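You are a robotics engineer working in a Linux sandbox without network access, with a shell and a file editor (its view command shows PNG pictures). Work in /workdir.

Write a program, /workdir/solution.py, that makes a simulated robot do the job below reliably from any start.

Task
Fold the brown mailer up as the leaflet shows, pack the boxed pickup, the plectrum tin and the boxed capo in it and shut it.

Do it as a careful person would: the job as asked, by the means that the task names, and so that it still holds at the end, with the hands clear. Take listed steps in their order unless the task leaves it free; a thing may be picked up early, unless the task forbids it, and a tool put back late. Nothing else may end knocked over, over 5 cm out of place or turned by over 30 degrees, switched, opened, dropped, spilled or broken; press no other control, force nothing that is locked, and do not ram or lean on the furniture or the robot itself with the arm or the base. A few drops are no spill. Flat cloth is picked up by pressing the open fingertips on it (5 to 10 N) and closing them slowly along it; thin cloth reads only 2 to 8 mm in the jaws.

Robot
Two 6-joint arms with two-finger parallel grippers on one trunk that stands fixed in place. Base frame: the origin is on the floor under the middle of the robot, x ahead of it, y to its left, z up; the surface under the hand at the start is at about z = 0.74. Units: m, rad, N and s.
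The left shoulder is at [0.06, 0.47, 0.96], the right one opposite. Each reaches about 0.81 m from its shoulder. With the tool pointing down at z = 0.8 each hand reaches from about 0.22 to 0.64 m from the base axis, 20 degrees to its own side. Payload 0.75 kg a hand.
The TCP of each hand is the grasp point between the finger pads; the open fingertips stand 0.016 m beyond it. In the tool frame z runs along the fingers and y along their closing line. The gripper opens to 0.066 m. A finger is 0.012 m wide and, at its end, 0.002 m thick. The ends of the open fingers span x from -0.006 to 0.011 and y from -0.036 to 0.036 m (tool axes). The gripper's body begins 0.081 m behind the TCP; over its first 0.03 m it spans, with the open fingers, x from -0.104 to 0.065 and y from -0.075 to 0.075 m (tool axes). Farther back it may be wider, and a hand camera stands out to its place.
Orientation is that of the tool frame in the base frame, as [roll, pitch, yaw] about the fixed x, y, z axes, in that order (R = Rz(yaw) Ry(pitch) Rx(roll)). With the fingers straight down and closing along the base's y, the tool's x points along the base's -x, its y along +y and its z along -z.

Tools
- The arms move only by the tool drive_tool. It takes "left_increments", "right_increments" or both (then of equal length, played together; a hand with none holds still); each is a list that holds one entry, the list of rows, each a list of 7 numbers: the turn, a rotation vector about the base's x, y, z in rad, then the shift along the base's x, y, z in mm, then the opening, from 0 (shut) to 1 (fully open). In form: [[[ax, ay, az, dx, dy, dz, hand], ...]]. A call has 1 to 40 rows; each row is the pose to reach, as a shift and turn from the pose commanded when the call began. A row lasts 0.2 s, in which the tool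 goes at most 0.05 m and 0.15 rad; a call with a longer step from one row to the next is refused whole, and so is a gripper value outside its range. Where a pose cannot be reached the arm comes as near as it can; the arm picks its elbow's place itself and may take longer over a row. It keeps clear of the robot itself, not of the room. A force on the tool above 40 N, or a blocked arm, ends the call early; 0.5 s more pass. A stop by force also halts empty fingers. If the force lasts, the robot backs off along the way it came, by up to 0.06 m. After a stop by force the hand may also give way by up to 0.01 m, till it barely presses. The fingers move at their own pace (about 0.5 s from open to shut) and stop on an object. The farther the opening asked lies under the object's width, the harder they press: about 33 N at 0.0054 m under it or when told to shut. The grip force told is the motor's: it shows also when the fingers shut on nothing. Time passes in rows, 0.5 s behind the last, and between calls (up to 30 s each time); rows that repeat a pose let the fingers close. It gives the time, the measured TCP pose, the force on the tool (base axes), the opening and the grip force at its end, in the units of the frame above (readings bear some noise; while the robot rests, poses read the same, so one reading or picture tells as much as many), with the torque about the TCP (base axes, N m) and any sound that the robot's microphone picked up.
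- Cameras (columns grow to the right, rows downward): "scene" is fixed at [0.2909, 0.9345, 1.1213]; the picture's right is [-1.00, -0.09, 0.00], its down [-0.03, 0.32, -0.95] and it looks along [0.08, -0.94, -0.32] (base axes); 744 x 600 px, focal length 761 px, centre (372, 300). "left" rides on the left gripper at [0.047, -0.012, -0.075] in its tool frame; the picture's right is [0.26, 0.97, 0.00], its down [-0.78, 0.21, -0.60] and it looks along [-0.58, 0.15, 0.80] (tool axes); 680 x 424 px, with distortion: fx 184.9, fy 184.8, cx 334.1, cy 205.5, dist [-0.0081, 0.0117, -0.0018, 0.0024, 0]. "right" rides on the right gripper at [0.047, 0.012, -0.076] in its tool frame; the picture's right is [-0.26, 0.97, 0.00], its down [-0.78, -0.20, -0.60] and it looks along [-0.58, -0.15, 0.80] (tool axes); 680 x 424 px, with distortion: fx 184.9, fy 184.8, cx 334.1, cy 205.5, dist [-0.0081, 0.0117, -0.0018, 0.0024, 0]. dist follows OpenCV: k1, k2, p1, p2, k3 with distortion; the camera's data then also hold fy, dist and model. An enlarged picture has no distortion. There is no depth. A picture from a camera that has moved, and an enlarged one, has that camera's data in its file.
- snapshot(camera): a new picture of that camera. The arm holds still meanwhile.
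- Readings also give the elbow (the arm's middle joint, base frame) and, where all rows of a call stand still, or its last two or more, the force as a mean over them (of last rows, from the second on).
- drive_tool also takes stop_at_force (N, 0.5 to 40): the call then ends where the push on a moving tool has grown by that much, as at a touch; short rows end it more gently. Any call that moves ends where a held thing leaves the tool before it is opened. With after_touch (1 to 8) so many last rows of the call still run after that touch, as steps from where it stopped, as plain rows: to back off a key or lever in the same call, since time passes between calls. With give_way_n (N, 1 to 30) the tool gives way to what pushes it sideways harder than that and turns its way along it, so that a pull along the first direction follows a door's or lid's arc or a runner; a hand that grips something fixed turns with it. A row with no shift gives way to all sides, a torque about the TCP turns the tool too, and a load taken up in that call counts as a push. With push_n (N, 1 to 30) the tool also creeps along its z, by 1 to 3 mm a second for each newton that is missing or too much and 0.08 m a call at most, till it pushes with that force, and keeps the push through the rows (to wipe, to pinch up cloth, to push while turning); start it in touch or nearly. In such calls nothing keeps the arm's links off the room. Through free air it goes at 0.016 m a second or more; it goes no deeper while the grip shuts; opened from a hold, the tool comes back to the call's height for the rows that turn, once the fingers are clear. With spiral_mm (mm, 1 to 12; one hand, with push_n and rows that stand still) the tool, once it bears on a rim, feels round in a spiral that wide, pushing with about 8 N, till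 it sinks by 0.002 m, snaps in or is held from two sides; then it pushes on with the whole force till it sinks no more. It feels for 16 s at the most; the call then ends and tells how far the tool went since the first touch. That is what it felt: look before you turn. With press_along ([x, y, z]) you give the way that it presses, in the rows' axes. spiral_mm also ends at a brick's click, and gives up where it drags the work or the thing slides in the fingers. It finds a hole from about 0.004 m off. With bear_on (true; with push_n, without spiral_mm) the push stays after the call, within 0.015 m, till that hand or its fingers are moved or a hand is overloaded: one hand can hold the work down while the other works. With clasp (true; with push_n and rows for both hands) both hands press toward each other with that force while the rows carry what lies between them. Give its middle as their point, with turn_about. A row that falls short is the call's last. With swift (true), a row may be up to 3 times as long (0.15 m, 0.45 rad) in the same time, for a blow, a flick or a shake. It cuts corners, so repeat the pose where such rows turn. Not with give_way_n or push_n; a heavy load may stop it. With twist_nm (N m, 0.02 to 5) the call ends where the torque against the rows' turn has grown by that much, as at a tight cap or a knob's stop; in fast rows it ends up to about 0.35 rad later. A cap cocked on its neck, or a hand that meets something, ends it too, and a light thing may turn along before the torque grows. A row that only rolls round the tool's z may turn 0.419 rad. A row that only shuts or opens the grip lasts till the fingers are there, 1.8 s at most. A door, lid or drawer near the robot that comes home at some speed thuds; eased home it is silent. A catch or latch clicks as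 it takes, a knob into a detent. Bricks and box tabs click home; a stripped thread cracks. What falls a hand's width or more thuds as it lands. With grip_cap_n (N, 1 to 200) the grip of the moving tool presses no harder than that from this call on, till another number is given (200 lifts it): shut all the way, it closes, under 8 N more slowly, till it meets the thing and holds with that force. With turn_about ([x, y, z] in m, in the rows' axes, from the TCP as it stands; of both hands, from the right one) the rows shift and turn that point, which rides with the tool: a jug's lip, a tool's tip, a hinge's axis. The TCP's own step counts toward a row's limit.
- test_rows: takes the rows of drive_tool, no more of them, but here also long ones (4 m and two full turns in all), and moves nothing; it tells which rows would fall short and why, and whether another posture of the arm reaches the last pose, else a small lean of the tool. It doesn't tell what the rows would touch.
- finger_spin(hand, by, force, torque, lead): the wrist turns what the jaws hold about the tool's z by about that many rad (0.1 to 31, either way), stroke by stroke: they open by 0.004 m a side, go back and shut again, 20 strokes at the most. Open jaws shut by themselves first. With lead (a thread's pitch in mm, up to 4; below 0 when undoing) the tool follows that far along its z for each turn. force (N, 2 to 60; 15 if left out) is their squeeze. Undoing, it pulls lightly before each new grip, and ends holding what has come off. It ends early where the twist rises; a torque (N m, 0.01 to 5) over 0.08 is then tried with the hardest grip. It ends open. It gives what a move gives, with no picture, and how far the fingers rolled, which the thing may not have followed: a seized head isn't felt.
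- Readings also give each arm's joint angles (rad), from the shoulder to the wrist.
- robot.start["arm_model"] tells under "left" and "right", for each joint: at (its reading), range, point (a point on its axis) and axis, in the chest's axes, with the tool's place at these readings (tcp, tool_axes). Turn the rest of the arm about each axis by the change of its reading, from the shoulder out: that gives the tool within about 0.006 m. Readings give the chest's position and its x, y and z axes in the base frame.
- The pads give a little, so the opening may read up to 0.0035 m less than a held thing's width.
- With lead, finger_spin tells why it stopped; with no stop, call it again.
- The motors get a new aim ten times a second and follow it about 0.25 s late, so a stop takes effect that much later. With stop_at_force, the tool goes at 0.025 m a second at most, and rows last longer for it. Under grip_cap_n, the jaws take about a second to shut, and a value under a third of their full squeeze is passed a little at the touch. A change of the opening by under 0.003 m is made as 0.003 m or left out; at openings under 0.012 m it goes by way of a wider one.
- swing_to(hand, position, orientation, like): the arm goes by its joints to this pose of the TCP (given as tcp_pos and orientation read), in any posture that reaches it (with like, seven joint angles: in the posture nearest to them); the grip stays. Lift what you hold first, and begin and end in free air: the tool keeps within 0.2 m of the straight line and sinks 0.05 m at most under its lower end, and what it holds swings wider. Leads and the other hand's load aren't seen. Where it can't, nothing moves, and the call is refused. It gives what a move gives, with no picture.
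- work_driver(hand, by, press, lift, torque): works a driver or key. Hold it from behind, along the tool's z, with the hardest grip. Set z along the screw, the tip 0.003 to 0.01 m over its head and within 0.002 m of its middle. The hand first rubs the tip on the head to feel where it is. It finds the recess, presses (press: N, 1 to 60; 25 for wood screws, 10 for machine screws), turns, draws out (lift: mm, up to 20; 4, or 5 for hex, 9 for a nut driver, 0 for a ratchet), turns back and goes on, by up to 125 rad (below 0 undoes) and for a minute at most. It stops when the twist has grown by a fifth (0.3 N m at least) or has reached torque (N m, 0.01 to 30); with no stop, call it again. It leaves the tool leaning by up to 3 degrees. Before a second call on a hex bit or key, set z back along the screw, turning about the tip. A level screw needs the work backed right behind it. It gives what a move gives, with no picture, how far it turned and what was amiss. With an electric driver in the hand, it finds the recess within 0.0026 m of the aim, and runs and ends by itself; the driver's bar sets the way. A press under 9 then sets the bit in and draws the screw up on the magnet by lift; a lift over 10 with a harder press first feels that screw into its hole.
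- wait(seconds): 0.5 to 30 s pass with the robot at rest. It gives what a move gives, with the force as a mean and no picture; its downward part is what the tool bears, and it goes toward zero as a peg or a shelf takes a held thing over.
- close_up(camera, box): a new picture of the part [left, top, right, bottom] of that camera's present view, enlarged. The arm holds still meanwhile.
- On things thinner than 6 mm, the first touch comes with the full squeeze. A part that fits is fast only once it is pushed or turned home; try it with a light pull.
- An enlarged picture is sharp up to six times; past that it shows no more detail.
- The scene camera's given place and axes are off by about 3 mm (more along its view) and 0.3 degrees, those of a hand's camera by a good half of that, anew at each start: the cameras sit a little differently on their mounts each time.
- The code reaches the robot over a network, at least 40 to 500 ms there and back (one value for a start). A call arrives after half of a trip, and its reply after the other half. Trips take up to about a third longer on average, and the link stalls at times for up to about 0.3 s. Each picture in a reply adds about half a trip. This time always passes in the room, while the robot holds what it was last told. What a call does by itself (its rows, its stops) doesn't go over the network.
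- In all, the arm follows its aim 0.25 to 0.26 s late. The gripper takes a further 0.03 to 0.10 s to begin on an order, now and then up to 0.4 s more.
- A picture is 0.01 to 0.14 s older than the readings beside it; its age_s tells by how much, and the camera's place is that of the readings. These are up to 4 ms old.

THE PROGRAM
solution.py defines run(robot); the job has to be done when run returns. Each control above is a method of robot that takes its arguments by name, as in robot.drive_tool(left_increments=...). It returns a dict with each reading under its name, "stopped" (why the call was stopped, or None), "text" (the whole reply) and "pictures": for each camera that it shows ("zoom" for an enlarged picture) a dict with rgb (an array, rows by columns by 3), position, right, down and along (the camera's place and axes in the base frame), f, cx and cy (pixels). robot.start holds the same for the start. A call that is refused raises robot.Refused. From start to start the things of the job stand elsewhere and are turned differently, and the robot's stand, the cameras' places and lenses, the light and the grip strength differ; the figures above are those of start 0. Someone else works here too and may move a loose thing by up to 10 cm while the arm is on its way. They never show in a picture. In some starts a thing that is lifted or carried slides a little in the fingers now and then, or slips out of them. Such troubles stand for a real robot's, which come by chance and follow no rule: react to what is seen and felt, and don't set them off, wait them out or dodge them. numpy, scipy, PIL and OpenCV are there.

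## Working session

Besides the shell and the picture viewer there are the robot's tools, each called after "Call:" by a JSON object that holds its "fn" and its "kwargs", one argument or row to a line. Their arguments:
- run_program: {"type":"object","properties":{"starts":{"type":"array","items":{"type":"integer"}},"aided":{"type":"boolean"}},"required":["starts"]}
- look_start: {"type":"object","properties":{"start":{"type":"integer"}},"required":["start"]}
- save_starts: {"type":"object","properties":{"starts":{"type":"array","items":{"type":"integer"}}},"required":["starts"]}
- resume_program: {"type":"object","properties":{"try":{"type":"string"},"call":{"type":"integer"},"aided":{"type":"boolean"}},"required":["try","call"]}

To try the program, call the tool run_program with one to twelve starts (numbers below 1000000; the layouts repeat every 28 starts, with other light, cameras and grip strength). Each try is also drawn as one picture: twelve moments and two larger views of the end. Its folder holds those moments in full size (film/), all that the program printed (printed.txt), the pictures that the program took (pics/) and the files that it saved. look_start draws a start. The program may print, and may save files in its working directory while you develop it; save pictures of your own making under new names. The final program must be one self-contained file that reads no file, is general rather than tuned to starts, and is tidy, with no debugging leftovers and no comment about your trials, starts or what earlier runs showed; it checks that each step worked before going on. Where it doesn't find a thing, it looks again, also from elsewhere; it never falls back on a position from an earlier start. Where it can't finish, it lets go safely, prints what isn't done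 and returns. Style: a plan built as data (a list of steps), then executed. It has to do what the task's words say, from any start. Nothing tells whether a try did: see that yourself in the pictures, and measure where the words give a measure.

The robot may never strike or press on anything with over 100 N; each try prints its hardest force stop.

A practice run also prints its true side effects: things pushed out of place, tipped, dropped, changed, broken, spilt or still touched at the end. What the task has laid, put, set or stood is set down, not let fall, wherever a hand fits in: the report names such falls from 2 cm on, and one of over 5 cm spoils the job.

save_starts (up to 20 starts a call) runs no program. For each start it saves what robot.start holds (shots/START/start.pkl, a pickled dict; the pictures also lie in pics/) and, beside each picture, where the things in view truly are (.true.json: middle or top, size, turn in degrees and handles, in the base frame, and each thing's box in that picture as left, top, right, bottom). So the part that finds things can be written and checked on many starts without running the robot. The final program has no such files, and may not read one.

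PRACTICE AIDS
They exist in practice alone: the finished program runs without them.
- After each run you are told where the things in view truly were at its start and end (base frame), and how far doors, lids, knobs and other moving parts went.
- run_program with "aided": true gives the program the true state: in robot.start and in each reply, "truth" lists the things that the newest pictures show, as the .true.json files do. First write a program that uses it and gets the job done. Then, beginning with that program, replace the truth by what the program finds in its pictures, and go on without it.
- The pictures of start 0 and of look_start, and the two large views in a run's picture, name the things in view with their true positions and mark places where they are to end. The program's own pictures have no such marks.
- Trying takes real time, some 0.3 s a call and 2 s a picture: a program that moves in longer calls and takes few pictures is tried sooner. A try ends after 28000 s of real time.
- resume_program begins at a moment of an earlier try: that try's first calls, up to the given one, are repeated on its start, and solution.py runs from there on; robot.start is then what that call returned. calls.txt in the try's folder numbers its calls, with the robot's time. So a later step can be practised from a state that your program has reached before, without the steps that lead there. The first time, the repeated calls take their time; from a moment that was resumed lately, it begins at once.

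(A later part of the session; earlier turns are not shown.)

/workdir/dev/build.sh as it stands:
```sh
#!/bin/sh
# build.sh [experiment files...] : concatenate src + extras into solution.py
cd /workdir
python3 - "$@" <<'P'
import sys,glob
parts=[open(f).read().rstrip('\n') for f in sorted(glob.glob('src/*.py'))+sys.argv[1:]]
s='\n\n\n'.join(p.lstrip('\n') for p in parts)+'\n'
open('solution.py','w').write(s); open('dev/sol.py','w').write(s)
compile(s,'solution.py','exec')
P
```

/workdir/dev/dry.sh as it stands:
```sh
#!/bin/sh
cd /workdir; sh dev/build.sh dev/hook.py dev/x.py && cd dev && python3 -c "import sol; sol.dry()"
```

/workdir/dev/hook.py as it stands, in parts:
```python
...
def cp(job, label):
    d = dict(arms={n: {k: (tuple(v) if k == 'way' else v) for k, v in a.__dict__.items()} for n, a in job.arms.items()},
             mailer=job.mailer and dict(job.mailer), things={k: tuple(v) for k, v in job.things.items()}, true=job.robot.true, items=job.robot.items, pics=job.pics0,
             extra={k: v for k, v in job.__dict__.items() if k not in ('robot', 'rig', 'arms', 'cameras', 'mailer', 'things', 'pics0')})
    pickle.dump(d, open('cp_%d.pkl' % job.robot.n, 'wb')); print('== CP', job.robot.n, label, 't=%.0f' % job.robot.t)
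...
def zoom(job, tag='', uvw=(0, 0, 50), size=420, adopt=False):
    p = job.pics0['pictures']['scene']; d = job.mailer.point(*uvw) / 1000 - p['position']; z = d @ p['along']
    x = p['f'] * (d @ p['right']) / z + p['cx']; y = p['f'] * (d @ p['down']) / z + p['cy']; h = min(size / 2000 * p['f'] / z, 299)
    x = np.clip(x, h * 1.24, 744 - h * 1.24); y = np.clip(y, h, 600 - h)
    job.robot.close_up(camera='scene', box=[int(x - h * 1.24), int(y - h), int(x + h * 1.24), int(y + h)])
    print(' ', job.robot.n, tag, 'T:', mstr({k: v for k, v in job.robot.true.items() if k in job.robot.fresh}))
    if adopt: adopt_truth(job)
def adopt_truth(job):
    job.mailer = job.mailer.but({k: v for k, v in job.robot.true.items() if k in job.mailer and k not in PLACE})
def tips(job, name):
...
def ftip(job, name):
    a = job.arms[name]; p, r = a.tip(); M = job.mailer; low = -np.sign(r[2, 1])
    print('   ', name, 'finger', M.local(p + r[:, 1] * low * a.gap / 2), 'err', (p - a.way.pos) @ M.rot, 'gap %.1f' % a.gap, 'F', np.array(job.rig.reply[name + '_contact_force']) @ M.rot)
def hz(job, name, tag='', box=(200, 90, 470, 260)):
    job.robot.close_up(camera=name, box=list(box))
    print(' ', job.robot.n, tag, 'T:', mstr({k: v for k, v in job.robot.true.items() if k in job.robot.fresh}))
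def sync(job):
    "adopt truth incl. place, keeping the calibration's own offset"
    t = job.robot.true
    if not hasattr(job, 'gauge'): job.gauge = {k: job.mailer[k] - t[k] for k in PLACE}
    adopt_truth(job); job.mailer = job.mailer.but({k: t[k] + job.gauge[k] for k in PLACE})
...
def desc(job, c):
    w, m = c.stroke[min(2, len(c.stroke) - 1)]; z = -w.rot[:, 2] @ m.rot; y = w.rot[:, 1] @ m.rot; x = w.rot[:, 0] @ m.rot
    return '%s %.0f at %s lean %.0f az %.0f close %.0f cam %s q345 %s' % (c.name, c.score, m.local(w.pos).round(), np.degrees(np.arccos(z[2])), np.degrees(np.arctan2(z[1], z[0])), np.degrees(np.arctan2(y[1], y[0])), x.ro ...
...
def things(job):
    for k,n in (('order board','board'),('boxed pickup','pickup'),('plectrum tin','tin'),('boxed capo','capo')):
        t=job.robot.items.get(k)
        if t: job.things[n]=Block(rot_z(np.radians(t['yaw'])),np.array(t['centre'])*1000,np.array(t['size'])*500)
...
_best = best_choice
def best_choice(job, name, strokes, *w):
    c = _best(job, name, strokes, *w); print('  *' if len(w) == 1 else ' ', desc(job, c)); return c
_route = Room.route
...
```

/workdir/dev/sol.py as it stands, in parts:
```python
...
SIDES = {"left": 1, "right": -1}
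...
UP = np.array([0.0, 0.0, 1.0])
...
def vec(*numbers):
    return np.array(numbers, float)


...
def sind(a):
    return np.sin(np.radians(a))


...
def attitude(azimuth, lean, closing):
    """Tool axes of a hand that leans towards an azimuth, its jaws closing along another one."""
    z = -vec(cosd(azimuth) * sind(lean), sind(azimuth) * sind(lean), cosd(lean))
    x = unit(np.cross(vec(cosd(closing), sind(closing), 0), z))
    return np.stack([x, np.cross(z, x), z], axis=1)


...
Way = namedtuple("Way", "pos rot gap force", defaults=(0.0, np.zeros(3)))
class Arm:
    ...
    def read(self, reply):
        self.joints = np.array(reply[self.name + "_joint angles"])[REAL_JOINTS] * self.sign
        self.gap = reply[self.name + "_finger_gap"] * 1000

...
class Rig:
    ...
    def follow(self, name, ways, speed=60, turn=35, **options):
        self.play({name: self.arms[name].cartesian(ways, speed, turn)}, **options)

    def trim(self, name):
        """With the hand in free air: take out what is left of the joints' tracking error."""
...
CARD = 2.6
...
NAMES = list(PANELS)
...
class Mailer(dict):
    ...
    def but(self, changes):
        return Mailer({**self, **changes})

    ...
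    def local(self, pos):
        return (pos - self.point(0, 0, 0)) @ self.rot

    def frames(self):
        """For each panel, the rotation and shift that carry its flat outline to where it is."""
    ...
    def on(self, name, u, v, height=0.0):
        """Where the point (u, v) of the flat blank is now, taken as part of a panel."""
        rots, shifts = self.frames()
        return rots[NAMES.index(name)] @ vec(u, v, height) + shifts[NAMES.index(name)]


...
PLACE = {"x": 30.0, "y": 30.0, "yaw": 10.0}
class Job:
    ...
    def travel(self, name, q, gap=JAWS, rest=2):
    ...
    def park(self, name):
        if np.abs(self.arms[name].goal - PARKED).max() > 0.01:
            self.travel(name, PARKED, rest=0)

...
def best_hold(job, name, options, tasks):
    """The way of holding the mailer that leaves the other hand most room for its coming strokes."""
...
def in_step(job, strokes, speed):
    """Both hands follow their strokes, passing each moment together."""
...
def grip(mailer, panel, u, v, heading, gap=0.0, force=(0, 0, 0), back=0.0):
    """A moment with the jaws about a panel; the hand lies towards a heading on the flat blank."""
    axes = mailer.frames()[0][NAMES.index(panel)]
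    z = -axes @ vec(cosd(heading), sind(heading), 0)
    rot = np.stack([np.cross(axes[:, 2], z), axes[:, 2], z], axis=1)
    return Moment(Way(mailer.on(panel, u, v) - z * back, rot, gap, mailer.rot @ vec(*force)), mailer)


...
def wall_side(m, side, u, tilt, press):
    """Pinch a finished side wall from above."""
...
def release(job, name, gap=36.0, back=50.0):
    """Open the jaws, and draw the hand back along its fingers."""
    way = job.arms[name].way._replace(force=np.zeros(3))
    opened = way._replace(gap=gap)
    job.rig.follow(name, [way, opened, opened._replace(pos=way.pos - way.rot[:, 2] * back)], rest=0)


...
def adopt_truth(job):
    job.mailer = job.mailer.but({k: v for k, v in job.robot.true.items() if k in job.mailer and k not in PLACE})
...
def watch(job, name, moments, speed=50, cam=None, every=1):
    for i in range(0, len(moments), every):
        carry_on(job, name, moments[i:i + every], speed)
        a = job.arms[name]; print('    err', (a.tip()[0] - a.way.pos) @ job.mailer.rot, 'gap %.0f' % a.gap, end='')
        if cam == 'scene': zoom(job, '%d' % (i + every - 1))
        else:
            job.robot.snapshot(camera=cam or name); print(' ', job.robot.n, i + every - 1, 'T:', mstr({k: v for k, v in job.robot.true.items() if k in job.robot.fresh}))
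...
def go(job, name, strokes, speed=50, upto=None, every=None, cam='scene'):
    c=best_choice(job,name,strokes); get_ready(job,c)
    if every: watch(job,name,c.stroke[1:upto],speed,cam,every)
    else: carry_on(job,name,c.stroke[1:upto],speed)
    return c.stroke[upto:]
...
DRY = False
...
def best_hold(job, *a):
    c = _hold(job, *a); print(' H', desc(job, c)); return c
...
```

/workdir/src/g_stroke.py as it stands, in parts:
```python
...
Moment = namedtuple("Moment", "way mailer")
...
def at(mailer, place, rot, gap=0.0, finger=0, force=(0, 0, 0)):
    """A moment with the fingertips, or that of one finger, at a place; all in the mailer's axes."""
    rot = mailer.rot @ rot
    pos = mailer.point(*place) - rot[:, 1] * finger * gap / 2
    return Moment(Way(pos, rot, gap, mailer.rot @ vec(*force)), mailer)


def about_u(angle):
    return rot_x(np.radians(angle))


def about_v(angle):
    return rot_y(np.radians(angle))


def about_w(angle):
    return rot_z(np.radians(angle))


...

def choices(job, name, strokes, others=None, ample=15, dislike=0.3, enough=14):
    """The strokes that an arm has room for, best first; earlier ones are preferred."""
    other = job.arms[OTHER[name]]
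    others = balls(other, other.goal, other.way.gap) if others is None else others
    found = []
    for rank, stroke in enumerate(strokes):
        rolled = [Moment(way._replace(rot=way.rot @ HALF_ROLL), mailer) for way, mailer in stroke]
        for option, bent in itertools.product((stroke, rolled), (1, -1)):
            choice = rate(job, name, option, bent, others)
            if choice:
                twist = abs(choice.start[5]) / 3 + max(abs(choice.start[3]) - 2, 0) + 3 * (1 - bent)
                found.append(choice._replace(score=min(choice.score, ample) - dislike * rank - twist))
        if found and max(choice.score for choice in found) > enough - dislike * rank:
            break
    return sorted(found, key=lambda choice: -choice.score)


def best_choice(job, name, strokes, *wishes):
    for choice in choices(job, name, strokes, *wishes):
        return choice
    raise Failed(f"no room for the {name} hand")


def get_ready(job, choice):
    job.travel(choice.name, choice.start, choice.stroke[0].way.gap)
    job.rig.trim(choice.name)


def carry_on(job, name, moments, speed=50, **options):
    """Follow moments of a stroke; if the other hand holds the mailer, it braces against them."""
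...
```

```bash
cd /workdir
python3 - <<'E'
s=open('src/g_stroke.py').read()
s=s.replace('''def choices(job, name, strokes, others=None, ample=15, dislike=0.3, enough=14):''','''def choices(job, name, strokes, others=None, ample=15, dislike=0.3, enough=14, either=True):''')
s=s.replace('''itertools.product((stroke, rolled), (1, -1)):''','''itertools.product((stroke, rolled)[:1 + either], (1, -1)):''')
s=s.replace('''def best_choice(job, name, strokes, *wishes):
    for choice in choices(job, name, strokes, *wishes):''','''def best_choice(job, name, strokes, **wishes):
    for choice in choices(job, name, strokes, **wishes):''')
open('src/g_stroke.py','w').write(s)
s=open('dev/hook.py').read()
s=s.replace('''def best_choice(job, name, strokes, *w):
    c = _best(job, name, strokes, *w); print('  *' if len(w) == 1 else ' ', desc(job, c)); return c''','''def best_choice(job, name, strokes, **w):
    c = _best(job, name, strokes, **w); print(' ', desc(job, c)); return c''')
open('dev/hook.py','w').write(s)
open('src/i_pack.py','w').write('''# ------------------------------------------------------------------ packing

GRASP = about_v(-16) @ attitude(0, 0, -90)
GRIP_HEIGHT = 5.5


def pick_up(m, block, turn):
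    """Take a thing across its width, the hand leaning towards one of its ends."""
    rot, width = block.rot @ about_w(turn), 2 * block.half[1]
    pos = block.centre + rot @ vec(-5, 0, GRIP_HEIGHT - block.half[2])
    return [Moment(Way(pos + UP * rise, rot @ GRASP, gap), m)
            for rise, gap in ((50, width + 20), (0, width + 20), (0, 0), (30, 0), (110, 0))]


def put_in(m, block, v):
    """Set a thing down in the mailer; near a side wall the hand leans away from that."""
    lean, width = 12 * np.sign(v), 2 * block.half[1]
    rot = about_u(lean) @ GRASP
    pos = vec(-1, v, CARD + block.half[1] * abs(sind(lean))) + about_u(lean) @ UP * GRIP_HEIGHT
    back = about_u(lean) @ UP
    return [at(m, pos + back * 110 + vec(-45, 0, 0), rot, width), at(m, pos + back * 85, rot, width),
            at(m, pos + back * 8, rot, width), at(m, pos, rot, width, force=-UP * 2),
            at(m, pos, rot, width + 7), at(m, pos + back * 30, rot, width + 7),
            at(m, pos + back * 95 + vec(-10, 0, 0), rot, width + 7)]
''')
open('dev/x.py','w').write('''RESUME = ('066_start2',237)
def shut(moments): return [Moment(w._replace(gap=0.),m) for w,m in moments]
def experiment(job):
    job.mailer=job.mailer.but({'back':89,'front':89}); things(job); a=job.arms['right']
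    for name,v in (('pickup',-50),('tin',50),('capo',0)):
        b=job.things.pop(name); rest=job.things; job.things={}
        put=best_choice(job,'right',[put_in(job.mailer,b,v)],either=False)
        c=best_choice(job,'right',[pick_up(job.mailer,b,t) for t in (0,180)],either=False); job.things=rest
        get_ready(job,c); carry_on(job,'right',c.stroke[1:2],50,grip_cap_n=12); carry_on(job,'right',c.stroke[2:3],100,rest=6); print('gap',a.gap,job.rig.reply['right_finger_force'])
        carry_on(job,'right',c.stroke[3:],70); hz(job,'right')
        job.travel('right',put.start,0.); carry_on(job,'right',shut(put.stroke[1:2])); job.rig.trim('right'); carry_on(job,'right',shut(put.stroke[2:3])); carry_on(job,'right',shut(put.stroke[3:4]),20,rest=2); hz(job,'right'); ftip(job,'right')
        carry_on(job,'right',put.stroke[4:5],100,rest=3); carry_on(job,'right',put.stroke[5:]); hz(job,'right')
        for k,t in job.robot.items.items():
            if name in k: print(k,job.mailer.local(np.array(t['centre'])*1000),t['yaw'],t['tilt'])
    job.rig.follow('right',[a.way],grip_cap_n=200); job.park('right'); zoom(job); sync(job); cp(job,'packed')
''')
E
sh dev/dry.sh | grep -v via | cut -c1-170 | tail -22
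```

```text
  right 14 at [ -1. -47.  20.] lean 20 az 144 close -90 cam [1.  0.1 0.3] q345 [-0.3  1.3 -1.9]
  right 14 at [ 239. -272.    9.] lean 16 az -102 close -12 cam [0.2 0.9 0.3] q345 [0.3 1.1 1.8]
gap 65.9 0.0
    right finger [ -1.  -16.6   5.5] err [-0.  0.  0.] gap 65.9 F [ 1.3 -0.2  0.2]
boxed pickup [ 240.2 -267.    14. ] -102.0 10
  right 14 at [-1. 47. 20.] lean 20 az -144 close -90 cam [ 1.  -0.1  0.3] q345 [-0.2  0.8 -1.9]
  right 14 at [  88. -235.   14.] lean 16 az -110 close -20 cam [0.3 0.9 0.3] q345 [0.3 0.7 2. ]
gap 65.9 0.0
    right finger [-1.  16.6  5.5] err [ 0. -0.  0.] gap 65.9 F [ 1.3 -0.2  0.2]
plectrum tin [  90.  -229.9   16. ] -110.0 0
  right 14 at [-1. -0. 16.] lean 16 az 180 close -90 cam [1.  0.  0.3] q345 [-0.3  1.  -1.9]
  right 14 at [  15. -217.   13.] lean 16 az -99 close -9 cam [0.1 1.  0.3] q345 [0.4 0.6 1.9]
gap 65.9 0.0
    right finger [ -1.  -32.9   8.1] err [ 0.  0. -0.] gap 65.9 F [ 1.3 -0.2  0.2]
boxed capo [  15.8 -212.4   16. ] -99.0 0
== packed t=223 front=89 back=89 lid=2 LFE=90 LBE=90 LO=90 LT=95 LI=85 RFE=90 RBE=90 RO=90 RT=78 RI=101 x=368 y=-40
cpu 1 s, robot 223 s
```

Call:
{"fn": "resume_program", "kwargs": {
  "try": "066_start2",
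  "call": 237,
  "aided": true
}}

```text
start 2: the program ran to its end; ended at 866 s after 53 calls; force stops 0; side effects: wj order board was pushed out of place; picture: runs/067_start2/film.png
truly, at the start (base frame, m): brown mailer middle [0.307, 0.152, 0.741], turned -79.0 degrees; boxed pickup middle [0.437, -0.263, 0.758], turned -101.0 degrees; brown mailer inside top [0.311, 0.153, 0.743], turned -79.0 degrees; plectrum tin middle [0.358, -0.243, 0.756], turned -110.0 degrees; boxed capo middle [0.282, -0.224, 0.756], turned -99.0 degrees; brown mailer back wall middle [0.402, 0.17, 0.741], turned to -0.0 degrees (shut 90.0, open 0.0); brown mailer right outer wall middle [0.331, 0.021, 0.741], turned to 0.0 degrees (shut 90.0, open 0.0); brown mailer right back ear middle [0.423, 0.049, 0.741], turned to 0.0 degrees (shut 90.0, open 0.0); brown mailer right wall top middle [0.338, -0.018, 0.741], turned to 0.0 degrees (shut 90.0, open 0.0); brown mailer front wall middle [0.212, 0.135, 0.741], turned to 0.0 degrees (shut 90.0, open 0.0); brown mailer right front ear middle [0.235, 0.014, 0.741], turned to -0.0 degrees (shut 90.0, open 0.0); brown mailer right inner wall middle [0.345, -0.055, 0.741], turned to 0.0 degrees (shut 90.0, open 0.0); brown mailer lid middle [0.496, 0.188, 0.741], turned to -0.0 degrees (shut 90.0, open 0.0); brown mailer right lid wing middle [0.517, 0.076, 0.741], turned to 0.0 degrees (shut 90.0, open 0.0); brown mailer left outer wall middle [0.282, 0.284, 0.741], turned to 0.0 degrees (shut 90.0, open 0.0); brown mailer left back ear middle [0.378, 0.29, 0.741], turned to 0.0 degrees (shut 90.0, open 0.0)
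truly, at the end (base frame, m): brown mailer middle [0.373, -0.042, 0.741], turned -90.0 degrees; boxed pickup middle [0.381, -0.092, 0.753], turned -179.0 degrees; brown mailer inside top [0.377, -0.042, 0.743], turned -90.0 degrees; plectrum tin middle [0.38, 0.005, 0.751], turned -180.0 degrees; boxed capo middle [0.384, -0.044, 0.751], turned 180.0 degrees
truly, parts that move: brown mailer back wall turns from 90 (shut) to 0 (open) degrees: -0 at the start, -0 to 89.2 on the way, 89.2 at the end; brown mailer right outer wall turns from 90 (shut) to 0 (open) degrees: 0 at the start, 0 to 90.3 on the way, 89.7 at the end; brown mailer right back ear turns from 90 (shut) to 0 (open) degrees: 0 at the start, 0 to 90 on the way, 89.6 at the end; brown mailer right wall top turns from 90 (shut) to 0 (open) degrees: 0 at the start, 0 to 80.4 on the way, 78.2 at the end; brown mailer front wall turns from 90 (shut) to 0 (open) degrees: 0 at the start, 0 to 89.3 on the way, 89.3 at the end; brown mailer right front ear turns from 90 (shut) to 0 (open) degrees: -0 at the start, -0 to 90 on the way, 89.6 at the end; brown mailer right inner wall turns from 90 (shut) to 0 (open) degrees: 0 at the start, 0 to 103.4 on the way, 101.1 at the end; brown mailer lid turns from 90 (shut) to 0 (open) degrees: -0 at the start, -0 to 1.9 on the way, 0.6 at the end
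  right 14 at [ -1. -47.  20.] lean 20 az 144 close -90 cam [1.  0.1 0.3] q345 [-0.3  1.3 -1.9]
  right 14 at [ 239. -272.    9.] lean 16 az -102 close -12 cam [0.2 0.9 0.3] q345 [0.3 1.1 1.8]
gap 41.8 9.9
  243  T: x=373 y=-42 back=89 RO=90 RBE=90 RT=78 front=89 RFE=90 RI=101 lid=2
  250  T: x=373 y=-41 back=89 RO=90 RBE=90 RT=78 front=89 RFE=90 RI=101 lid=2 LFE=90 LI=85
    right finger [ -0.6 -27.9   9.8] err [0.3 0.5 1.8] gap 41.8 F [-4.2 -4.1  7.1]
  253  T: x=373 y=-41 back=89 RO=90 RBE=90 RT=78 front=89 RFE=90 RI=101 lid=2 LT=95
boxed pickup [ 13.8 -50.4  14. ] 180.0 0
  right 14 at [-1. 47. 20.] lean 20 az -144 close -90 cam [ 1.  -0.1  0.3] q345 [-0.2  0.8 -1.9]
  right 14 at [  88. -235.   14.] lean 16 az -110 close -20 cam [0.3 0.9 0.3] q345 [0.3 0.7 2. ]
gap 41.4 9.7
  260  T: x=373 y=-41 back=89 RO=90 RBE=90 RT=78 front=89 RFE=90 RI=101 lid=2
  267  T: x=373 y=-41 back=89 RO=90 front=89 RFE=90 RI=101 lid=2 LO=90 LBE=90 LT=95 LFE=90 LI=85
    right finger [-1.3 27.6  7.1] err [-0.3 -1.  -1.2] gap 41.4 F [-5.1 -9.   4.5]
  270  T: x=373 y=-41 back=89 RT=78 front=89 lid=2 LO=90 LBE=90 LT=95 LFE=90 LI=85
plectrum tin [12.2 45.6 11. ] 180.0 0
  right 14 at [-1. -0. 16.] lean 16 az 180 close -90 cam [1.  0.  0.3] q345 [-0.3  1.  -1.9]
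  right 14 at [  15. -217.   13.] lean 16 az -99 close -9 cam [0.1 1.  0.3] q345 [0.4 0.6 1.9]
gap 29.5 9.7
  277  T: x=373 y=-41 back=89 RO=90 RBE=90 RT=78 front=89 RFE=90 RI=101 lid=2
  284  T: x=373 y=-41 back=89 RO=90 RBE=90 RT=78 front=89 RFE=90 RI=101 LO=90 LBE=90 LFE=90 LI=85
    right finger [  0.8 -15.6  10.3] err [ 1.8 -0.9  2.3] gap 29.5 F [-0.1 -1.   6.1]
  287  T: x=373 y=-42 back=89 RO=90 RT=78 front=89 RFE=90 RI=101 LO=90 LT=94 LFE=90 LI=86
boxed capo [16.5 -3.4 11. ] 180.0 0
  290  T: x=373 y=-42
== CP 290 packed t=866
```

```bash
cd /workdir
cat > src/j_shut.py <<'E'
# ------------------------------------------------------------------ shutting

def tuck_fold(m, side, slant, peak):
    """Pinch the tuck flap from its side, and turn it in while the lid stays where it is."""
    s = SIDES[side]

    def moment(angle, gap=0.0, back=0.0):
        return grip(m.but({"tuck": angle}), "tuck", 283, 56 * s, s * (90 - slant), gap, back=back)

    start, rest = m["tuck"], peak / 2
    return ([moment(start, 40, 50), moment(start, 40)]
            + [moment(angle) for angle in np.linspace(start, peak, 5)]
            + [moment((peak + rest) / 2), moment(rest), moment(rest, 26), moment(rest, 26, 50)])


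def wing_roll(m, side, lean, squeeze):
    """One finger rolls a wing round the edge of the lid, and the jaws squeeze it on the lid."""
    s, wing = SIDES[side], side + " wing"
    rot = m.rot @ about_v(90 - m["back"] - m["lid"]) @ attitude(90 * s, lean, 0)

    def moment(angle, gap=0.0, standoff=2.5, load=0.0, reach=42.0):
        shape = m.but({wing: angle})
        tip = shape.on(wing, 196, s * (86.8 + reach), -standoff)
        onward = shape.frames()[0][NAMES.index(wing)][:, 2]
        return Moment(Way(tip + rot[:, 1] * gap / 2, rot, gap, onward * load), shape)

    start = m[wing]
    roll = [moment(angle, gap, standoff, 2.3) for angle, gap, standoff in (
        (20, 0, 6), (40, 0, 3), (60, 20, 2.5), (85, 62, 2.5), (110, 66, 2.5), (130, 60, 2.5),
        (150, 40, 2.5)) if angle > start]
    return ([moment(start, 0, 24, reach=95), moment(start, 0, 20)] + roll
            + [moment(169, squeeze, 2), moment(150, 40), moment(125, 62), moment(100, 62),
               moment(85, 62, 8), moment(85, 62, 40)])


def tuck_in(m, v, azimuth, lean):
    """A fingertip bends the tuck flap, and leads it down behind the front wall with the lid."""
    def moment(lid, tuck, push=0.0, draw=0.0, standoff=3.0):
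        shape = m.but({"lid": lid, "tuck": tuck})
        axes = shape.frames()[0][NAMES.index("tuck")]
        return Moment(Way(shape.on("tuck", 290, v, -standoff),
                          m.rot @ attitude(azimuth, lean, azimuth + 90), 0.0,
                          axes @ vec(draw, 0, push)), shape)

    lid, tuck = m["lid"], m["tuck"]
    return [moment(lid, tuck, standoff=30), moment(lid, tuck), moment(lid + 3, 75, 1.3),
            moment(lid + 6, 95, 2.7), moment(lid + 9, 112, 4, 1), moment(25, 116, 4, 1.8),
            moment(42, 116, 4, 1.8), moment(55, 116, 4, 1), moment(68, 112, 3.5),
            moment(70, 100, 1), moment(70, 100, standoff=35)]


def lid_press(m, v, azimuth, lean):
    """Shut fingers take over the lid when it is half shut, and press it home."""
    def moment(lid, push=0.0, standoff=3.0):
        shape = m.but({"lid": lid, "tuck": 105})
        normal = shape.frames()[0][NAMES.index("lid")][:, 2]
        return Moment(Way(shape.on("lid", 212, v, -standoff),
                          m.rot @ attitude(azimuth, lean, azimuth + 90), 0.0, normal * push), shape)

    return [moment(42, standoff=35), moment(42), moment(55, 1.5), moment(68, 2.5), moment(70, 2.5),
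            moment(80, 3.5), moment(91, 5), moment(91), moment(91, standoff=45)]
E
cat > dev/x.py <<'E'
RESUME = ('067_start2',290)
def hold_side(job,name,*tasks):
    c=best_hold(job,name,[wall_side(job.mailer,name,u,t,8) for u,t in ((-10,25),(-20,15),(0,35))],tasks); get_ready(job,c); carry_on(job,name,c.stroke[1:],40)
def wings(m,side): return [wing_roll(m,side,l,13) for l in (60,72,50)]
def experiment(job):
    for n in ('pickup','tin','capo'): job.things.pop(n,None)
    tucks=[tuck_fold(job.mailer,'right',sl,118) for sl in (25,35,15)]
    hold_side(job,'left',tucks,wings(job.mailer.but({'tuck':59}),'right'))
    go(job,'right',tucks,50); job.park('right'); zoom(job,'tuck',(0,0,110),500); hz(job,'left'); adopt_truth(job); cp(job,'tuck')
    for side in ('right','left'):
        if side=='left':
            release(job,'left'); job.park('left'); hold_side(job,'right',wings(job.mailer,'left'))
        rest=go(job,side,wings(job.mailer,side),45,upto=2)
        watch(job,side,rest[:8],45,side,2); carry_on(job,side,rest[8:]); hz(job,side); job.park(side); zoom(job,'wing',(0,0,110),500); adopt_truth(job); cp(job,'wing')
    release(job,'right'); job.park('right'); sync(job); cp(job,'ready')
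    if DRY: job.mailer=job.mailer.but({'tuck':59})
    a=best_choice(job,'right',[tuck_in(job.mailer,v,az,l) for v in (-20,-40) for l in (50,40) for az in (-150,-130,-170)]); get_ready(job,a)
    watch(job,'right',a.stroke[1:7],35,'scene',2); cp(job,'half')
    b=best_choice(job,'left',[lid_press(job.mailer,v,az,l) for v in (35,50) for l in (20,35) for az in (90,60,120)]); get_ready(job,b)
    carry_on(job,'left',b.stroke[1:2],35); in_step(job,{'right':a.stroke[7:10],'left':b.stroke[2:5]},25); zoom(job,'in')
    carry_on(job,'right',a.stroke[10:]); job.park('right'); zoom(job,'left alone'); carry_on(job,'left',b.stroke[5:7],25,rest=3); zoom(job,'pressed'); cp(job,'pressed')
    carry_on(job,'left',b.stroke[7:],25); zoom(job,'free')
E
sh dev/dry.sh | grep -v via | cut -c1-170 | tail -22
```

```text
 H left 14 at [-10.  95.  42.] lean 25 az 180 close -90 cam [ 0.9 -0.   0.4] q345 [0.4 0.9 1.7]
  right 14 at [ 63. -56. 223.] lean 65 az -90 close -0 cam [0.  0.4 0.9] q345 [1.4 1.1 1.1]
== tuck t=42 front=89 back=89 LFE=90 LBE=90 LO=90 LT=94 LI=86 RFE=90 RBE=90 RO=90 RT=78 RI=101 x=368 y=-40
  right 14 at [  54. -128.  136.] lean 72 az -90 close 0 cam [0.  0.3 1. ] q345 [1.5 1.3 0.7]
== wing t=78 front=89 back=89 LFE=90 LBE=90 LO=90 LT=94 LI=86 RFE=90 RBE=90 RO=90 RT=78 RI=101 x=368 y=-40
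 H right 14 at [-10. -95.  42.] lean 25 az 180 close -90 cam [ 0.9 -0.   0.4] q345 [-0.6  0.7 -1.7]
  left 14 at [ 54. 128. 136.] lean 72 az 90 close 180 cam [ 0.  -0.3  1. ] q345 [-1.7  1.1 -0.7]
== wing t=146 front=89 back=89 LFE=90 LBE=90 LO=90 LT=94 LI=86 RFE=90 RBE=90 RO=90 RT=78 RI=101 x=368 y=-40
== ready t=164 front=89 back=89 LFE=90 LBE=90 LO=90 LT=94 LI=86 RFE=90 RBE=90 RO=90 RT=78 RI=101 x=368 y=-40
  right 14 at [ 20. -20. 203.] lean 40 az -150 close 120 cam [-0.7 -0.4 -0.6] q345 [-0.5  0.7  0.7]
== half t=175 front=89 back=89 lid=42 tuck=116 LFE=90 LBE=90 LO=90 LT=94 LI=86 RFE=90 RBE=90 RO=90 RT=78 RI=101 x=368 y=-40
  left 14 at [ -0.  35. 121.] lean 20 az 90 close 180 cam [-0.  -0.9  0.3] q345 [-0.3  1.1 -2.3]
== pressed t=208 front=89 back=89 lid=91 tuck=105 LFE=90 LBE=90 LO=90 LT=94 LI=86 RFE=90 RBE=90 RO=90 RT=78 RI=101 x=368 y=-40
cpu 1 s, robot 213 s
```

```bash
cd /workdir; python3 - <<'E'
s=open('dev/hook.py').read()
s=s.replace('''    job.mailer = job.mailer.but({k: v for k, v in job.robot.true.items() if k in job.mailer and k not in PLACE})''','''    job.mailer = job.mailer.but({k: v for k, v in job.robot.true.items() if k in job.mailer and k not in PLACE and k in job.robot.fresh})''')
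s=s.replace('''    job.robot.close_up(camera=name, box=list(box))
''','''    job.robot.snapshot(camera=name)
''')
open('dev/hook.py','w').write(s)
s=open('dev/x.py').read()
s=s.replace("zoom(job,'tuck',(0,0,110),500); hz(job,'left'); adopt_truth(job)","zoom(job,'tuck',(0,0,110),500); adopt_truth(job)").replace("    if DRY: job.mailer=job.mailer.but({'tuck':59})\n","")
open('dev/x.py','w').write(s)
E
sh dev/dry.sh | grep -v via | cut -c1-170 | tail -3
```

```text
  left 14 at [ -0.  35. 121.] lean 20 az 90 close 180 cam [-0.  -0.9  0.3] q345 [-0.3  1.1 -2.3]
== pressed t=209 front=89 back=89 lid=91 tuck=105 LFE=90 LBE=90 LW=85 LO=90 LT=94 LI=86 RFE=90 RBE=90 RW=85 RO=90 RT=78 RI=101 x=368 y=-40
cpu 1 s, robot 214 s
```

Call:
{"fn": "resume_program", "kwargs": {
  "try": "067_start2",
  "call": 290,
  "aided": true
}}

```text
start 2: the program ran to its end; ended at 865 s after 4 calls; force stops 0; side effects: wj order board was pushed out of place; wj box left side is still touched; wj box left inner is still touched; wj goods pickup was dropped, not set down; boxed pickup was let fall 11 cm into its place; picture: runs/068_start2/film.png
truly, at the start (base frame, m): brown mailer middle [0.307, 0.152, 0.741], turned -79.0 degrees; boxed pickup middle [0.437, -0.263, 0.758], turned -101.0 degrees; brown mailer inside top [0.311, 0.153, 0.743], turned -79.0 degrees; plectrum tin middle [0.358, -0.243, 0.756], turned -110.0 degrees; boxed capo middle [0.282, -0.224, 0.756], turned -99.0 degrees; brown mailer back wall middle [0.402, 0.17, 0.741], turned to -0.0 degrees (shut 90.0, open 0.0); brown mailer right outer wall middle [0.331, 0.021, 0.741], turned to 0.0 degrees (shut 90.0, open 0.0); brown mailer right back ear middle [0.423, 0.049, 0.741],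 turned to 0.0 degrees (shut 90.0, open 0.0); brown mailer right wall top middle [0.338, -0.018, 0.741], turned to 0.0 degrees (shut 90.0, open 0.0); brown mailer front wall middle [0.212, 0.135, 0.741], turned to 0.0 degrees (shut 90.0, open 0.0); brown mailer right front ear middle [0.235, 0.014, 0.741], turned to -0.0 degrees (shut 90.0, open 0.0); brown mailer right inner wall middle [0.345, -0.055, 0.741], turned to 0.0 degrees (shut 90.0, open 0.0); brown mailer lid middle [0.496, 0.188, 0.741], turned to -0.0 degrees (shut 90.0, open 0.0); brown mailer right lid wing middle [0.517, 0.076, 0.741], turned to 0.0 degrees (shut 90.0, open 0.0); brown mailer left outer wall middle [0.282, 0.284, 0.741], turned to 0.0 degrees (shut 90.0, open 0.0); brown mailer left back ear middle [0.378, 0.29, 0.741], turned to 0.0 degrees (shut 90.0, open 0.0)
truly, at the end (base frame, m): brown mailer middle [0.373, -0.042, 0.741], turned -90.0 degrees; boxed pickup middle [0.596, -0.285, 0.756], turned -106.0 degrees; plectrum tin middle [0.456, -0.271, 0.756], turned -110.0 degrees; boxed capo middle [0.382, -0.253, 0.756], turned -99.0 degrees; brown mailer left wall top middle [0.373, 0.052, 0.812], turned to 94.6 degrees (shut 90.0, open 0.0); brown mailer left outer wall middle [0.373, 0.056, 0.777], turned to 89.9 degrees (shut 90.0, open 0.0); brown mailer left inner wall middle [0.373, 0.049, 0.777], turned to 85.8 degrees (shut 90.0, open 0.0); brown mailer left back ear middle [0.408, 0.053, 0.776], turned to 89.6 degrees (shut 90.0, open 0.0); brown mailer front wall middle [0.311, -0.042, 0.777], turned to 89.3 degrees (shut 90.0, open 0.0); brown mailer left lid wing middle [0.435, 0.071, 0.873], turned to 0.0 degrees (shut 90.0, open 0.0); brown mailer back wall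 middle [0.435, -0.042, 0.777], turned to 89.2 degrees (shut 90.0, open 0.0); brown mailer lid middle [0.435, -0.042, 0.872], turned to 1.8 degrees (shut 90.0, open 0.0); brown mailer right inner wall middle [0.373, -0.134, 0.779], turned to 101.1 degrees (shut 90.0, open 0.0); brown mailer right front ear middle [0.339, -0.138, 0.776], turned to 89.6 degrees (shut 90.0, open 0.0); brown mailer right wall top middle [0.373, -0.138, 0.813], turned to 78.2 degrees (shut 90.0, open 0.0); brown mailer right outer wall middle [0.373, -0.141, 0.777], turned to 89.7 degrees (shut 90.0, open 0.0)
truly, parts that move: brown mailer back wall turns from 90 (shut) to 0 (open) degrees: -0 at the start, -0 to 89.2 on the way, 89.2 at the end; brown mailer right outer wall turns from 90 (shut) to 0 (open) degrees: 0 at the start, 0 to 89.7 on the way, 89.7 at the end; brown mailer right back ear turns from 90 (shut) to 0 (open) degrees: 0 at the start, 0 to 0 on the way, 0 at the end; brown mailer right wall top turns from 90 (shut) to 0 (open) degrees: 0 at the start, 0 to 78.2 on the way, 78.2 at the end; brown mailer front wall turns from 90 (shut) to 0 (open) degrees: 0 at the start, 0 to 89.3 on the way, 89.3 at the end; brown mailer right front ear turns from 90 (shut) to 0 (open) degrees: -0 at the start, -0 to 89.6 on the way, 89.6 at the end; brown mailer right inner wall turns from 90 (shut) to 0 (open) degrees: 0 at the start, 0 to 101.1 on the way, 101.1 at the end; brown mailer lid turns from 90 (shut) to 0 (open) degrees: -0 at the start, -0 to 1.8 on the way, 1.8 at the end
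 H left 14 at [-10.  95.  42.] lean 25 az 180 close -90 cam [ 0.9 -0.   0.4] q345 [0.4 0.9 1.7]
  right 14 at [ 63. -56. 223.] lean 65 az -90 close -0 cam [0.  0.4 0.9] q345 [1.4 1.1 1.1]
un
    try: experiment(job)
         ~~~~~~~~~~^^^^^
  File "solution.py", line 1511, in experiment
    go(job,'right',tucks,50); job.park('right'); zoom(job,'tuck',(0,0,110),500); adopt_truth(job); cp(job,'tuck')
    ~~^^^^^^^^^^^^^^^^^^^^^^
  File "solution.py", line 1450, in go
    c=best_choice(job,name,strokes); get_ready(job,c)
                                     ~~~~~~~~~^^^^^^^
  File "solution.py", line 926, in get_ready
    job.travel(choice.name, choice.start, choice.stroke[0].way.gap)
    ~~~~~~~~~~^^^^^^^^^^^^^^^^^^^^^^^^^^^^^^^^^^^^^^^^^^^^^^^^^^^^^
  File "solution.py", line 778, in travel
    self.rig.play({name: arm.jointwise(route, gap)}, rest)
    ~~~~~~~~~~~~~^^^^^^^^^^^^^^^^^^^^^^^^^^^^^^^^^^^^^^^^^
  File "solution.py", line 269, in play
    raise Failed(f"the {name} arm did not get where it was sent")
<run_path>.Failed: the right arm did not get where it was sent
```

```bash
cd /workdir/runs; head -5 068_start2/calls.txt; echo; sed -n 236,250p 068_start2/calls.txt; echo; sed -n 236,250p 067_start2/calls.txt; tail -3 067_start2/calls.txt; ls 068_start2 068_start2/film
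```

```text
1 1.8 s swing_to
2 3.6 s swing_to
3 6.8 s drive_tool
4 6.9 s snapshot
5 9.4 s drive_tool

236 741.0 s drive_tool
237 741.0 s close_up
238 745.3 s drive_tool
239 746.4 s drive_tool
240 748.4 s drive_tool
241 752.0 s drive_tool
242 754.6 s drive_tool
243 754.7 s close_up
244 756.7 s drive_tool
245 757.7 s drive_tool
246 759.7 s drive_tool
247 760.7 s drive_tool
248 763.1 s drive_tool
249 764.7 s drive_tool
250 764.8 s close_up

236 741.0 s drive_tool
237 741.0 s close_up
238 745.3 s drive_tool
239 746.4 s drive_tool
240 748.4 s drive_tool
241 752.0 s drive_tool
242 754.6 s drive_tool
243 754.7 s close_up
244 763.4 s drive_tool
245 764.4 s drive_tool
246 766.4 s drive_tool
247 767.4 s drive_tool
248 769.8 s drive_tool
249 771.4 s drive_tool
250 771.5 s close_up
288 859.2 s drive_tool
289 865.7 s drive_tool
290 865.8 s close_up
068_start2:
calls.txt
film
film.png
pics
printed.txt
solution.py

068_start2/film:
00_741s.png
01_741s.png
02_782s.png
03_782s.png
04_782s.png
05_782s.png
06_826s.png
07_826s.png
08_826s.png
09_826s.png
10_865s.png
11_865s.png
```

View /workdir/runs/068_start2/film.png

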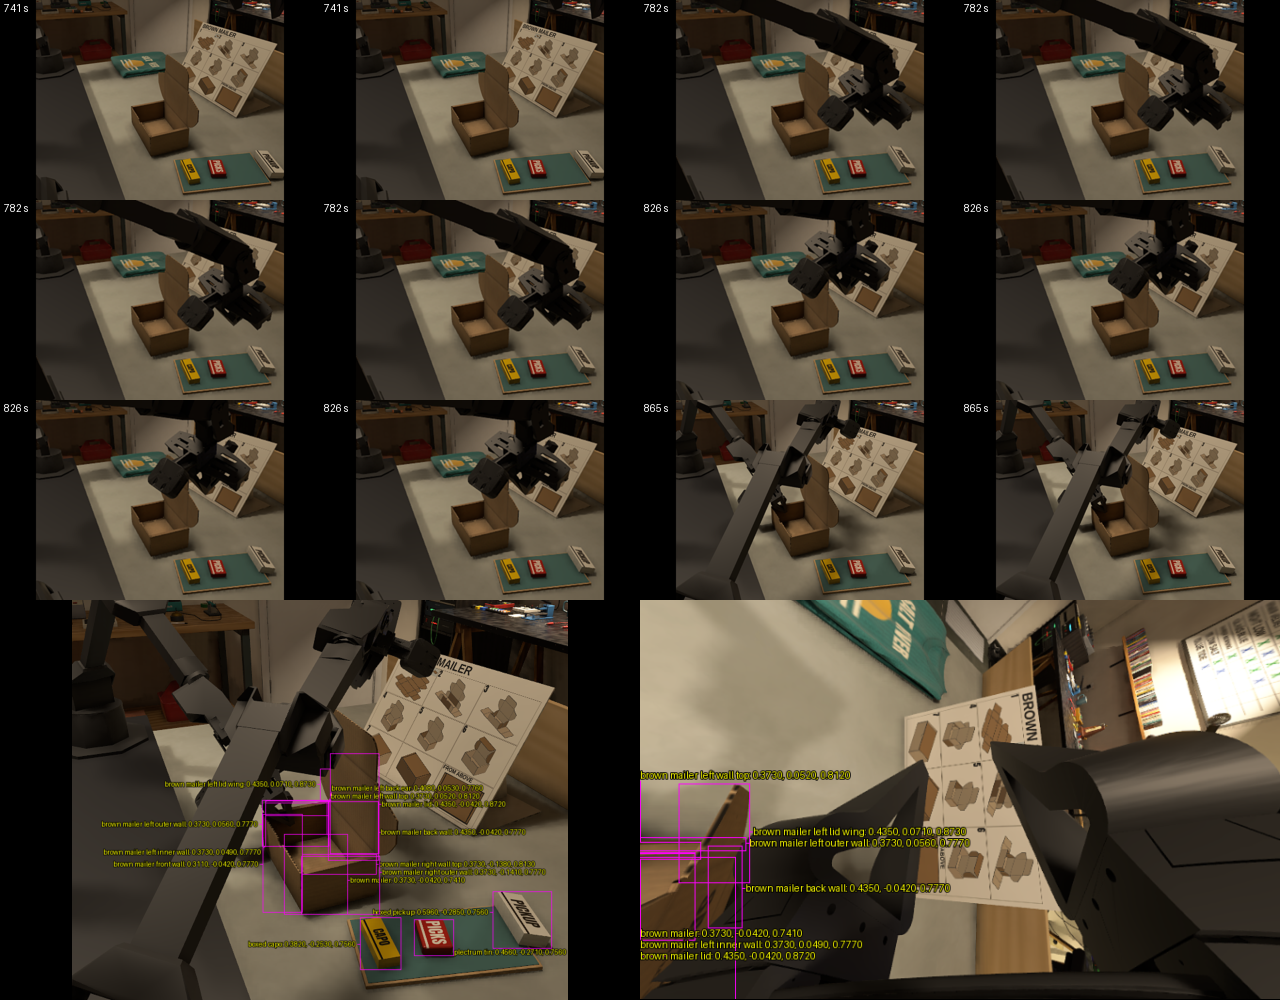

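```bash
cd /workdir
python3 - <<'E'
s=open('dev/x.py').read().replace("('067_start2',290)","('066_start2',237)")
s=s.replace('''def experiment(job):
    for n in ('pickup','tin','capo'): job.things.pop(n,None)
''','''def shut(moments): return [Moment(w._replace(gap=0.),m) for w,m in moments]
def pack(job,name,v):
    b=job.things.pop(name); rest=job.things; job.things={}; a=job.arms['right']
    put=best_choice(job,'right',[put_in(job.mailer,b,v)],either=False)
    c=best_choice(job,'right',[pick_up(job.mailer,b,t) for t in (0,180)],either=False); job.things=rest
    get_ready(job,c); carry_on(job,'right',c.stroke[1:2],50,grip_cap_n=15); carry_on(job,'right',c.stroke[2:3],100,rest=6)
    carry_on(job,'right',c.stroke[3:],70)
    job.travel('right',put.start,0.); carry_on(job,'right',shut(put.stroke[1:2])); job.rig.trim('right'); carry_on(job,'right',shut(put.stroke[2:3])); carry_on(job,'right',shut(put.stroke[3:4]),20,rest=2)
    carry_on(job,'right',put.stroke[4:5],100,rest=3); carry_on(job,'right',put.stroke[5:],grip_cap_n=200)
def experiment(job):
    job.mailer=job.mailer.but({'back':89,'front':89}); things(job)
    for name,v in (('pickup',-50),('tin',50),('capo',0)): pack(job,name,v)
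    job.park('right'); cp(job,'packed')
''')
open('dev/x.py','w').write(s)
E
sh dev/dry.sh | grep -v via | cut -c1-170 | tail -3
```

```text
  left 14 at [  0.  35. 121.] lean 20 az 90 close 180 cam [-0.  -0.9  0.3] q345 [-0.3  1.1 -2.3]
== pressed t=426 front=89 back=89 lid=91 tuck=105 LFE=90 LBE=90 LW=85 LO=90 LT=95 LI=85 RFE=90 RBE=90 RW=85 RO=90 RT=78 RI=101 x=368 y=-40
cpu 2 s, robot 431 s
```

Call:
{"fn": "resume_program", "kwargs": {
  "try": "066_start2",
  "call": 237,
  "aided": true
}}

```text
start 2: the program ran to its end; ended at 929 s after 66 calls; force stops 0; side effects: wj order board was pushed out of place; picture: runs/069_start2/film.png
truly, at the start (base frame, m): brown mailer middle [0.307, 0.152, 0.741], turned -79.0 degrees; boxed pickup middle [0.437, -0.263, 0.758], turned -101.0 degrees; brown mailer inside top [0.311, 0.153, 0.743], turned -79.0 degrees; plectrum tin middle [0.358, -0.243, 0.756], turned -110.0 degrees; boxed capo middle [0.282, -0.224, 0.756], turned -99.0 degrees; brown mailer back wall middle [0.402, 0.17, 0.741], turned to -0.0 degrees (shut 90.0, open 0.0); brown mailer right outer wall middle [0.331, 0.021, 0.741], turned to 0.0 degrees (shut 90.0, open 0.0); brown mailer right back ear middle [0.423, 0.049, 0.741], turned to 0.0 degrees (shut 90.0, open 0.0); brown mailer right wall top middle [0.338, -0.018, 0.741], turned to 0.0 degrees (shut 90.0, open 0.0); brown mailer front wall middle [0.212, 0.135, 0.741], turned to 0.0 degrees (shut 90.0, open 0.0); brown mailer right front ear middle [0.235, 0.014, 0.741], turned to -0.0 degrees (shut 90.0, open 0.0); brown mailer right inner wall middle [0.345, -0.055, 0.741], turned to 0.0 degrees (shut 90.0, open 0.0); brown mailer lid middle [0.496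, 0.188, 0.741], turned to -0.0 degrees (shut 90.0, open 0.0); brown mailer right lid wing middle [0.517, 0.076, 0.741], turned to 0.0 degrees (shut 90.0, open 0.0); brown mailer left outer wall middle [0.282, 0.284, 0.741], turned to 0.0 degrees (shut 90.0, open 0.0); brown mailer left back ear middle [0.378, 0.29, 0.741], turned to 0.0 degrees (shut 90.0, open 0.0)
truly, at the end (base frame, m): brown mailer middle [0.363, -0.043, 0.741], turned -95.0 degrees; boxed pickup middle [0.366, -0.094, 0.753], turned 177.0 degrees; plectrum tin middle [0.375, 0.002, 0.751], turned 175.0 degrees; boxed capo middle [0.374, -0.045, 0.751], turned 175.0 degrees
truly, parts that move: brown mailer back wall turns from 90 (shut) to 0 (open) degrees: -0 at the start, -0 to 91.1 on the way, 91 at the end; brown mailer right outer wall turns from 90 (shut) to 0 (open) degrees: 0 at the start, 0 to 89.7 on the way, 89.7 at the end; brown mailer right back ear turns from 90 (shut) to 0 (open) degrees: 0 at the start, 0 to 0 on the way, 0 at the end; brown mailer right wall top turns from 90 (shut) to 0 (open) degrees: 0 at the start, 0 to 81.6 on the way, 81.6 at the end; brown mailer front wall turns from 90 (shut) to 0 (open) degrees: 0 at the start, 0 to 89.4 on the way, 89.4 at the end; brown mailer right front ear turns from 90 (shut) to 0 (open) degrees: -0 at the start, -0 to 89.6 on the way, 89.6 at the end; brown mailer right inner wall turns from 90 (shut) to 0 (open) degrees: 0 at the start, 0 to 101.1 on the way, 97.7 at the end; brown mailer lid turns from 90 (shut) to 0 (open) degrees: -0 at the start, -0 to 18.4 on the way, 7.8 at the end
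4 at [ 239. -272.    9.] lean 16 az -102 close -12 cam [0.2 0.9 0.3] q345 [0.3 1.1 1.8]
  right 14 at [-1. 47. 20.] lean 20 az -144 close -90 cam [ 1.  -0.1  0.3] q345 [-0.2  0.8 -1.9]
  right 14 at [  88. -235.   14.] lean 16 az -110 close -20 cam [0.3 0.9 0.3] q345 [0.3 0.7 2. ]
  right 14 at [-1. -0. 16.] lean 16 az 180 close -90 cam [1.  0.  0.3] q345 [-0.3  1.  -1.9]
  right 14 at [  15. -217.   13.] lean 16 az -99 close -9 cam [0.1 1.  0.3] q345 [0.4 0.6 1.9]
== CP 278 packed t=861
 H left 14 at [-10.  95.  42.] lean 25 az 180 close -90 cam [ 0.9 -0.   0.4] q345 [0.4 0.9 1.7]
  right 14 at [ 61. -56. 223.] lean 65 az -90 close 0 cam [-0.   0.4  0.9] q345 [1.4 1.1 1.1]
  286 tuck T: x=373 y=-42 back=89 RT=78 front=89 RI=101 lid=3 LO=90 LBE=90 LT=94 LI=86 tuck=55
== CP 286 tuck t=896
  right 15 at [  50. -128.  135.] lean 60 az -92 close 0 cam [-0.   0.5  0.9] q345 [1.3 1.1 0.8]
    err [1.  1.5 1.3] gap 0  291 1 T: x=371 y=-42 back=91 RO=90 RT=78 front=89 RI=101 RW=22 LO=90 LBE=90 LT=94 LFE=90 LI=86
    err [ 7.4 -6.3  3.8] gap 61  293 3 T: x=365 y=-42 yaw=-4 back=91 RO=90 RT=82 front=89 RI=98 lid=18 RW=20 LO=90 LBE=90 LT=94 LI=86
    err [12.1 -8.3  2.4] gap 59  295 5 T: x=365 y=-42 yaw=-4 back=91 RT=82 front=89 RI=98 lid=18 RW=18 LO=90 LBE=90 LT=94 LI=86 tuck=54
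    err [ 7.5 -6.7  2.7] gap 13  297 7 T: x=365 y=-42 yaw=-4 back=91 RT=82 front=89 RI=98 lid=10 RW=12 LO=90 LBE=90 LT=94 LI=86 tuck=54
  299  T: x=361 y=-44 yaw=-6 back=91 RO=90 RT=82 front=89 RI=98 lid=11 RW=13 LO=90 LBE=90 LT=94 LI=86
  301 wing T: x=363 y=-43 yaw=-5 back=91 RO=90 RT=82 front=89 RI=98 lid=8 LO=90 LBE=90 LT=94 LI=86 tuck=54
== CP 301 wing t=920
Traceback (most recent call last):
  File "solution.py", line 1401, in run
    try: experiment(job)
         ~~~~~~~~~~^^^^^
  File "solution.py", line 1525, in experiment
    release(job,'left'); job.park('left'); hold_side(job,'right',wings(job.mailer,'left'))
                                           ~~~~~~~~~^^^^^^^^^^^^^^^^^^^^^^^^^^^^^^^^^^^^^^
  File "solution.py", line 1505, in hold_side
    c=best_hold(job,name,[wall_side(job.mailer,name,u,t,8) for u,t in ((-10,25),(-20,15),(0,35))],tasks); get_ready(job,c); carry_on(job,name,c.stroke[1:],40)
  File "solution.py", line 1487, in best_hold
    c = _hold(job, *a); print(' H', desc(job, c)); return c
  File "solution.py", line 981, in best_hold
    raise Failed(f"no room for the {name} hand to hold the mailer")
<run_path>.Failed: no room for the right hand to hold the mailer
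```

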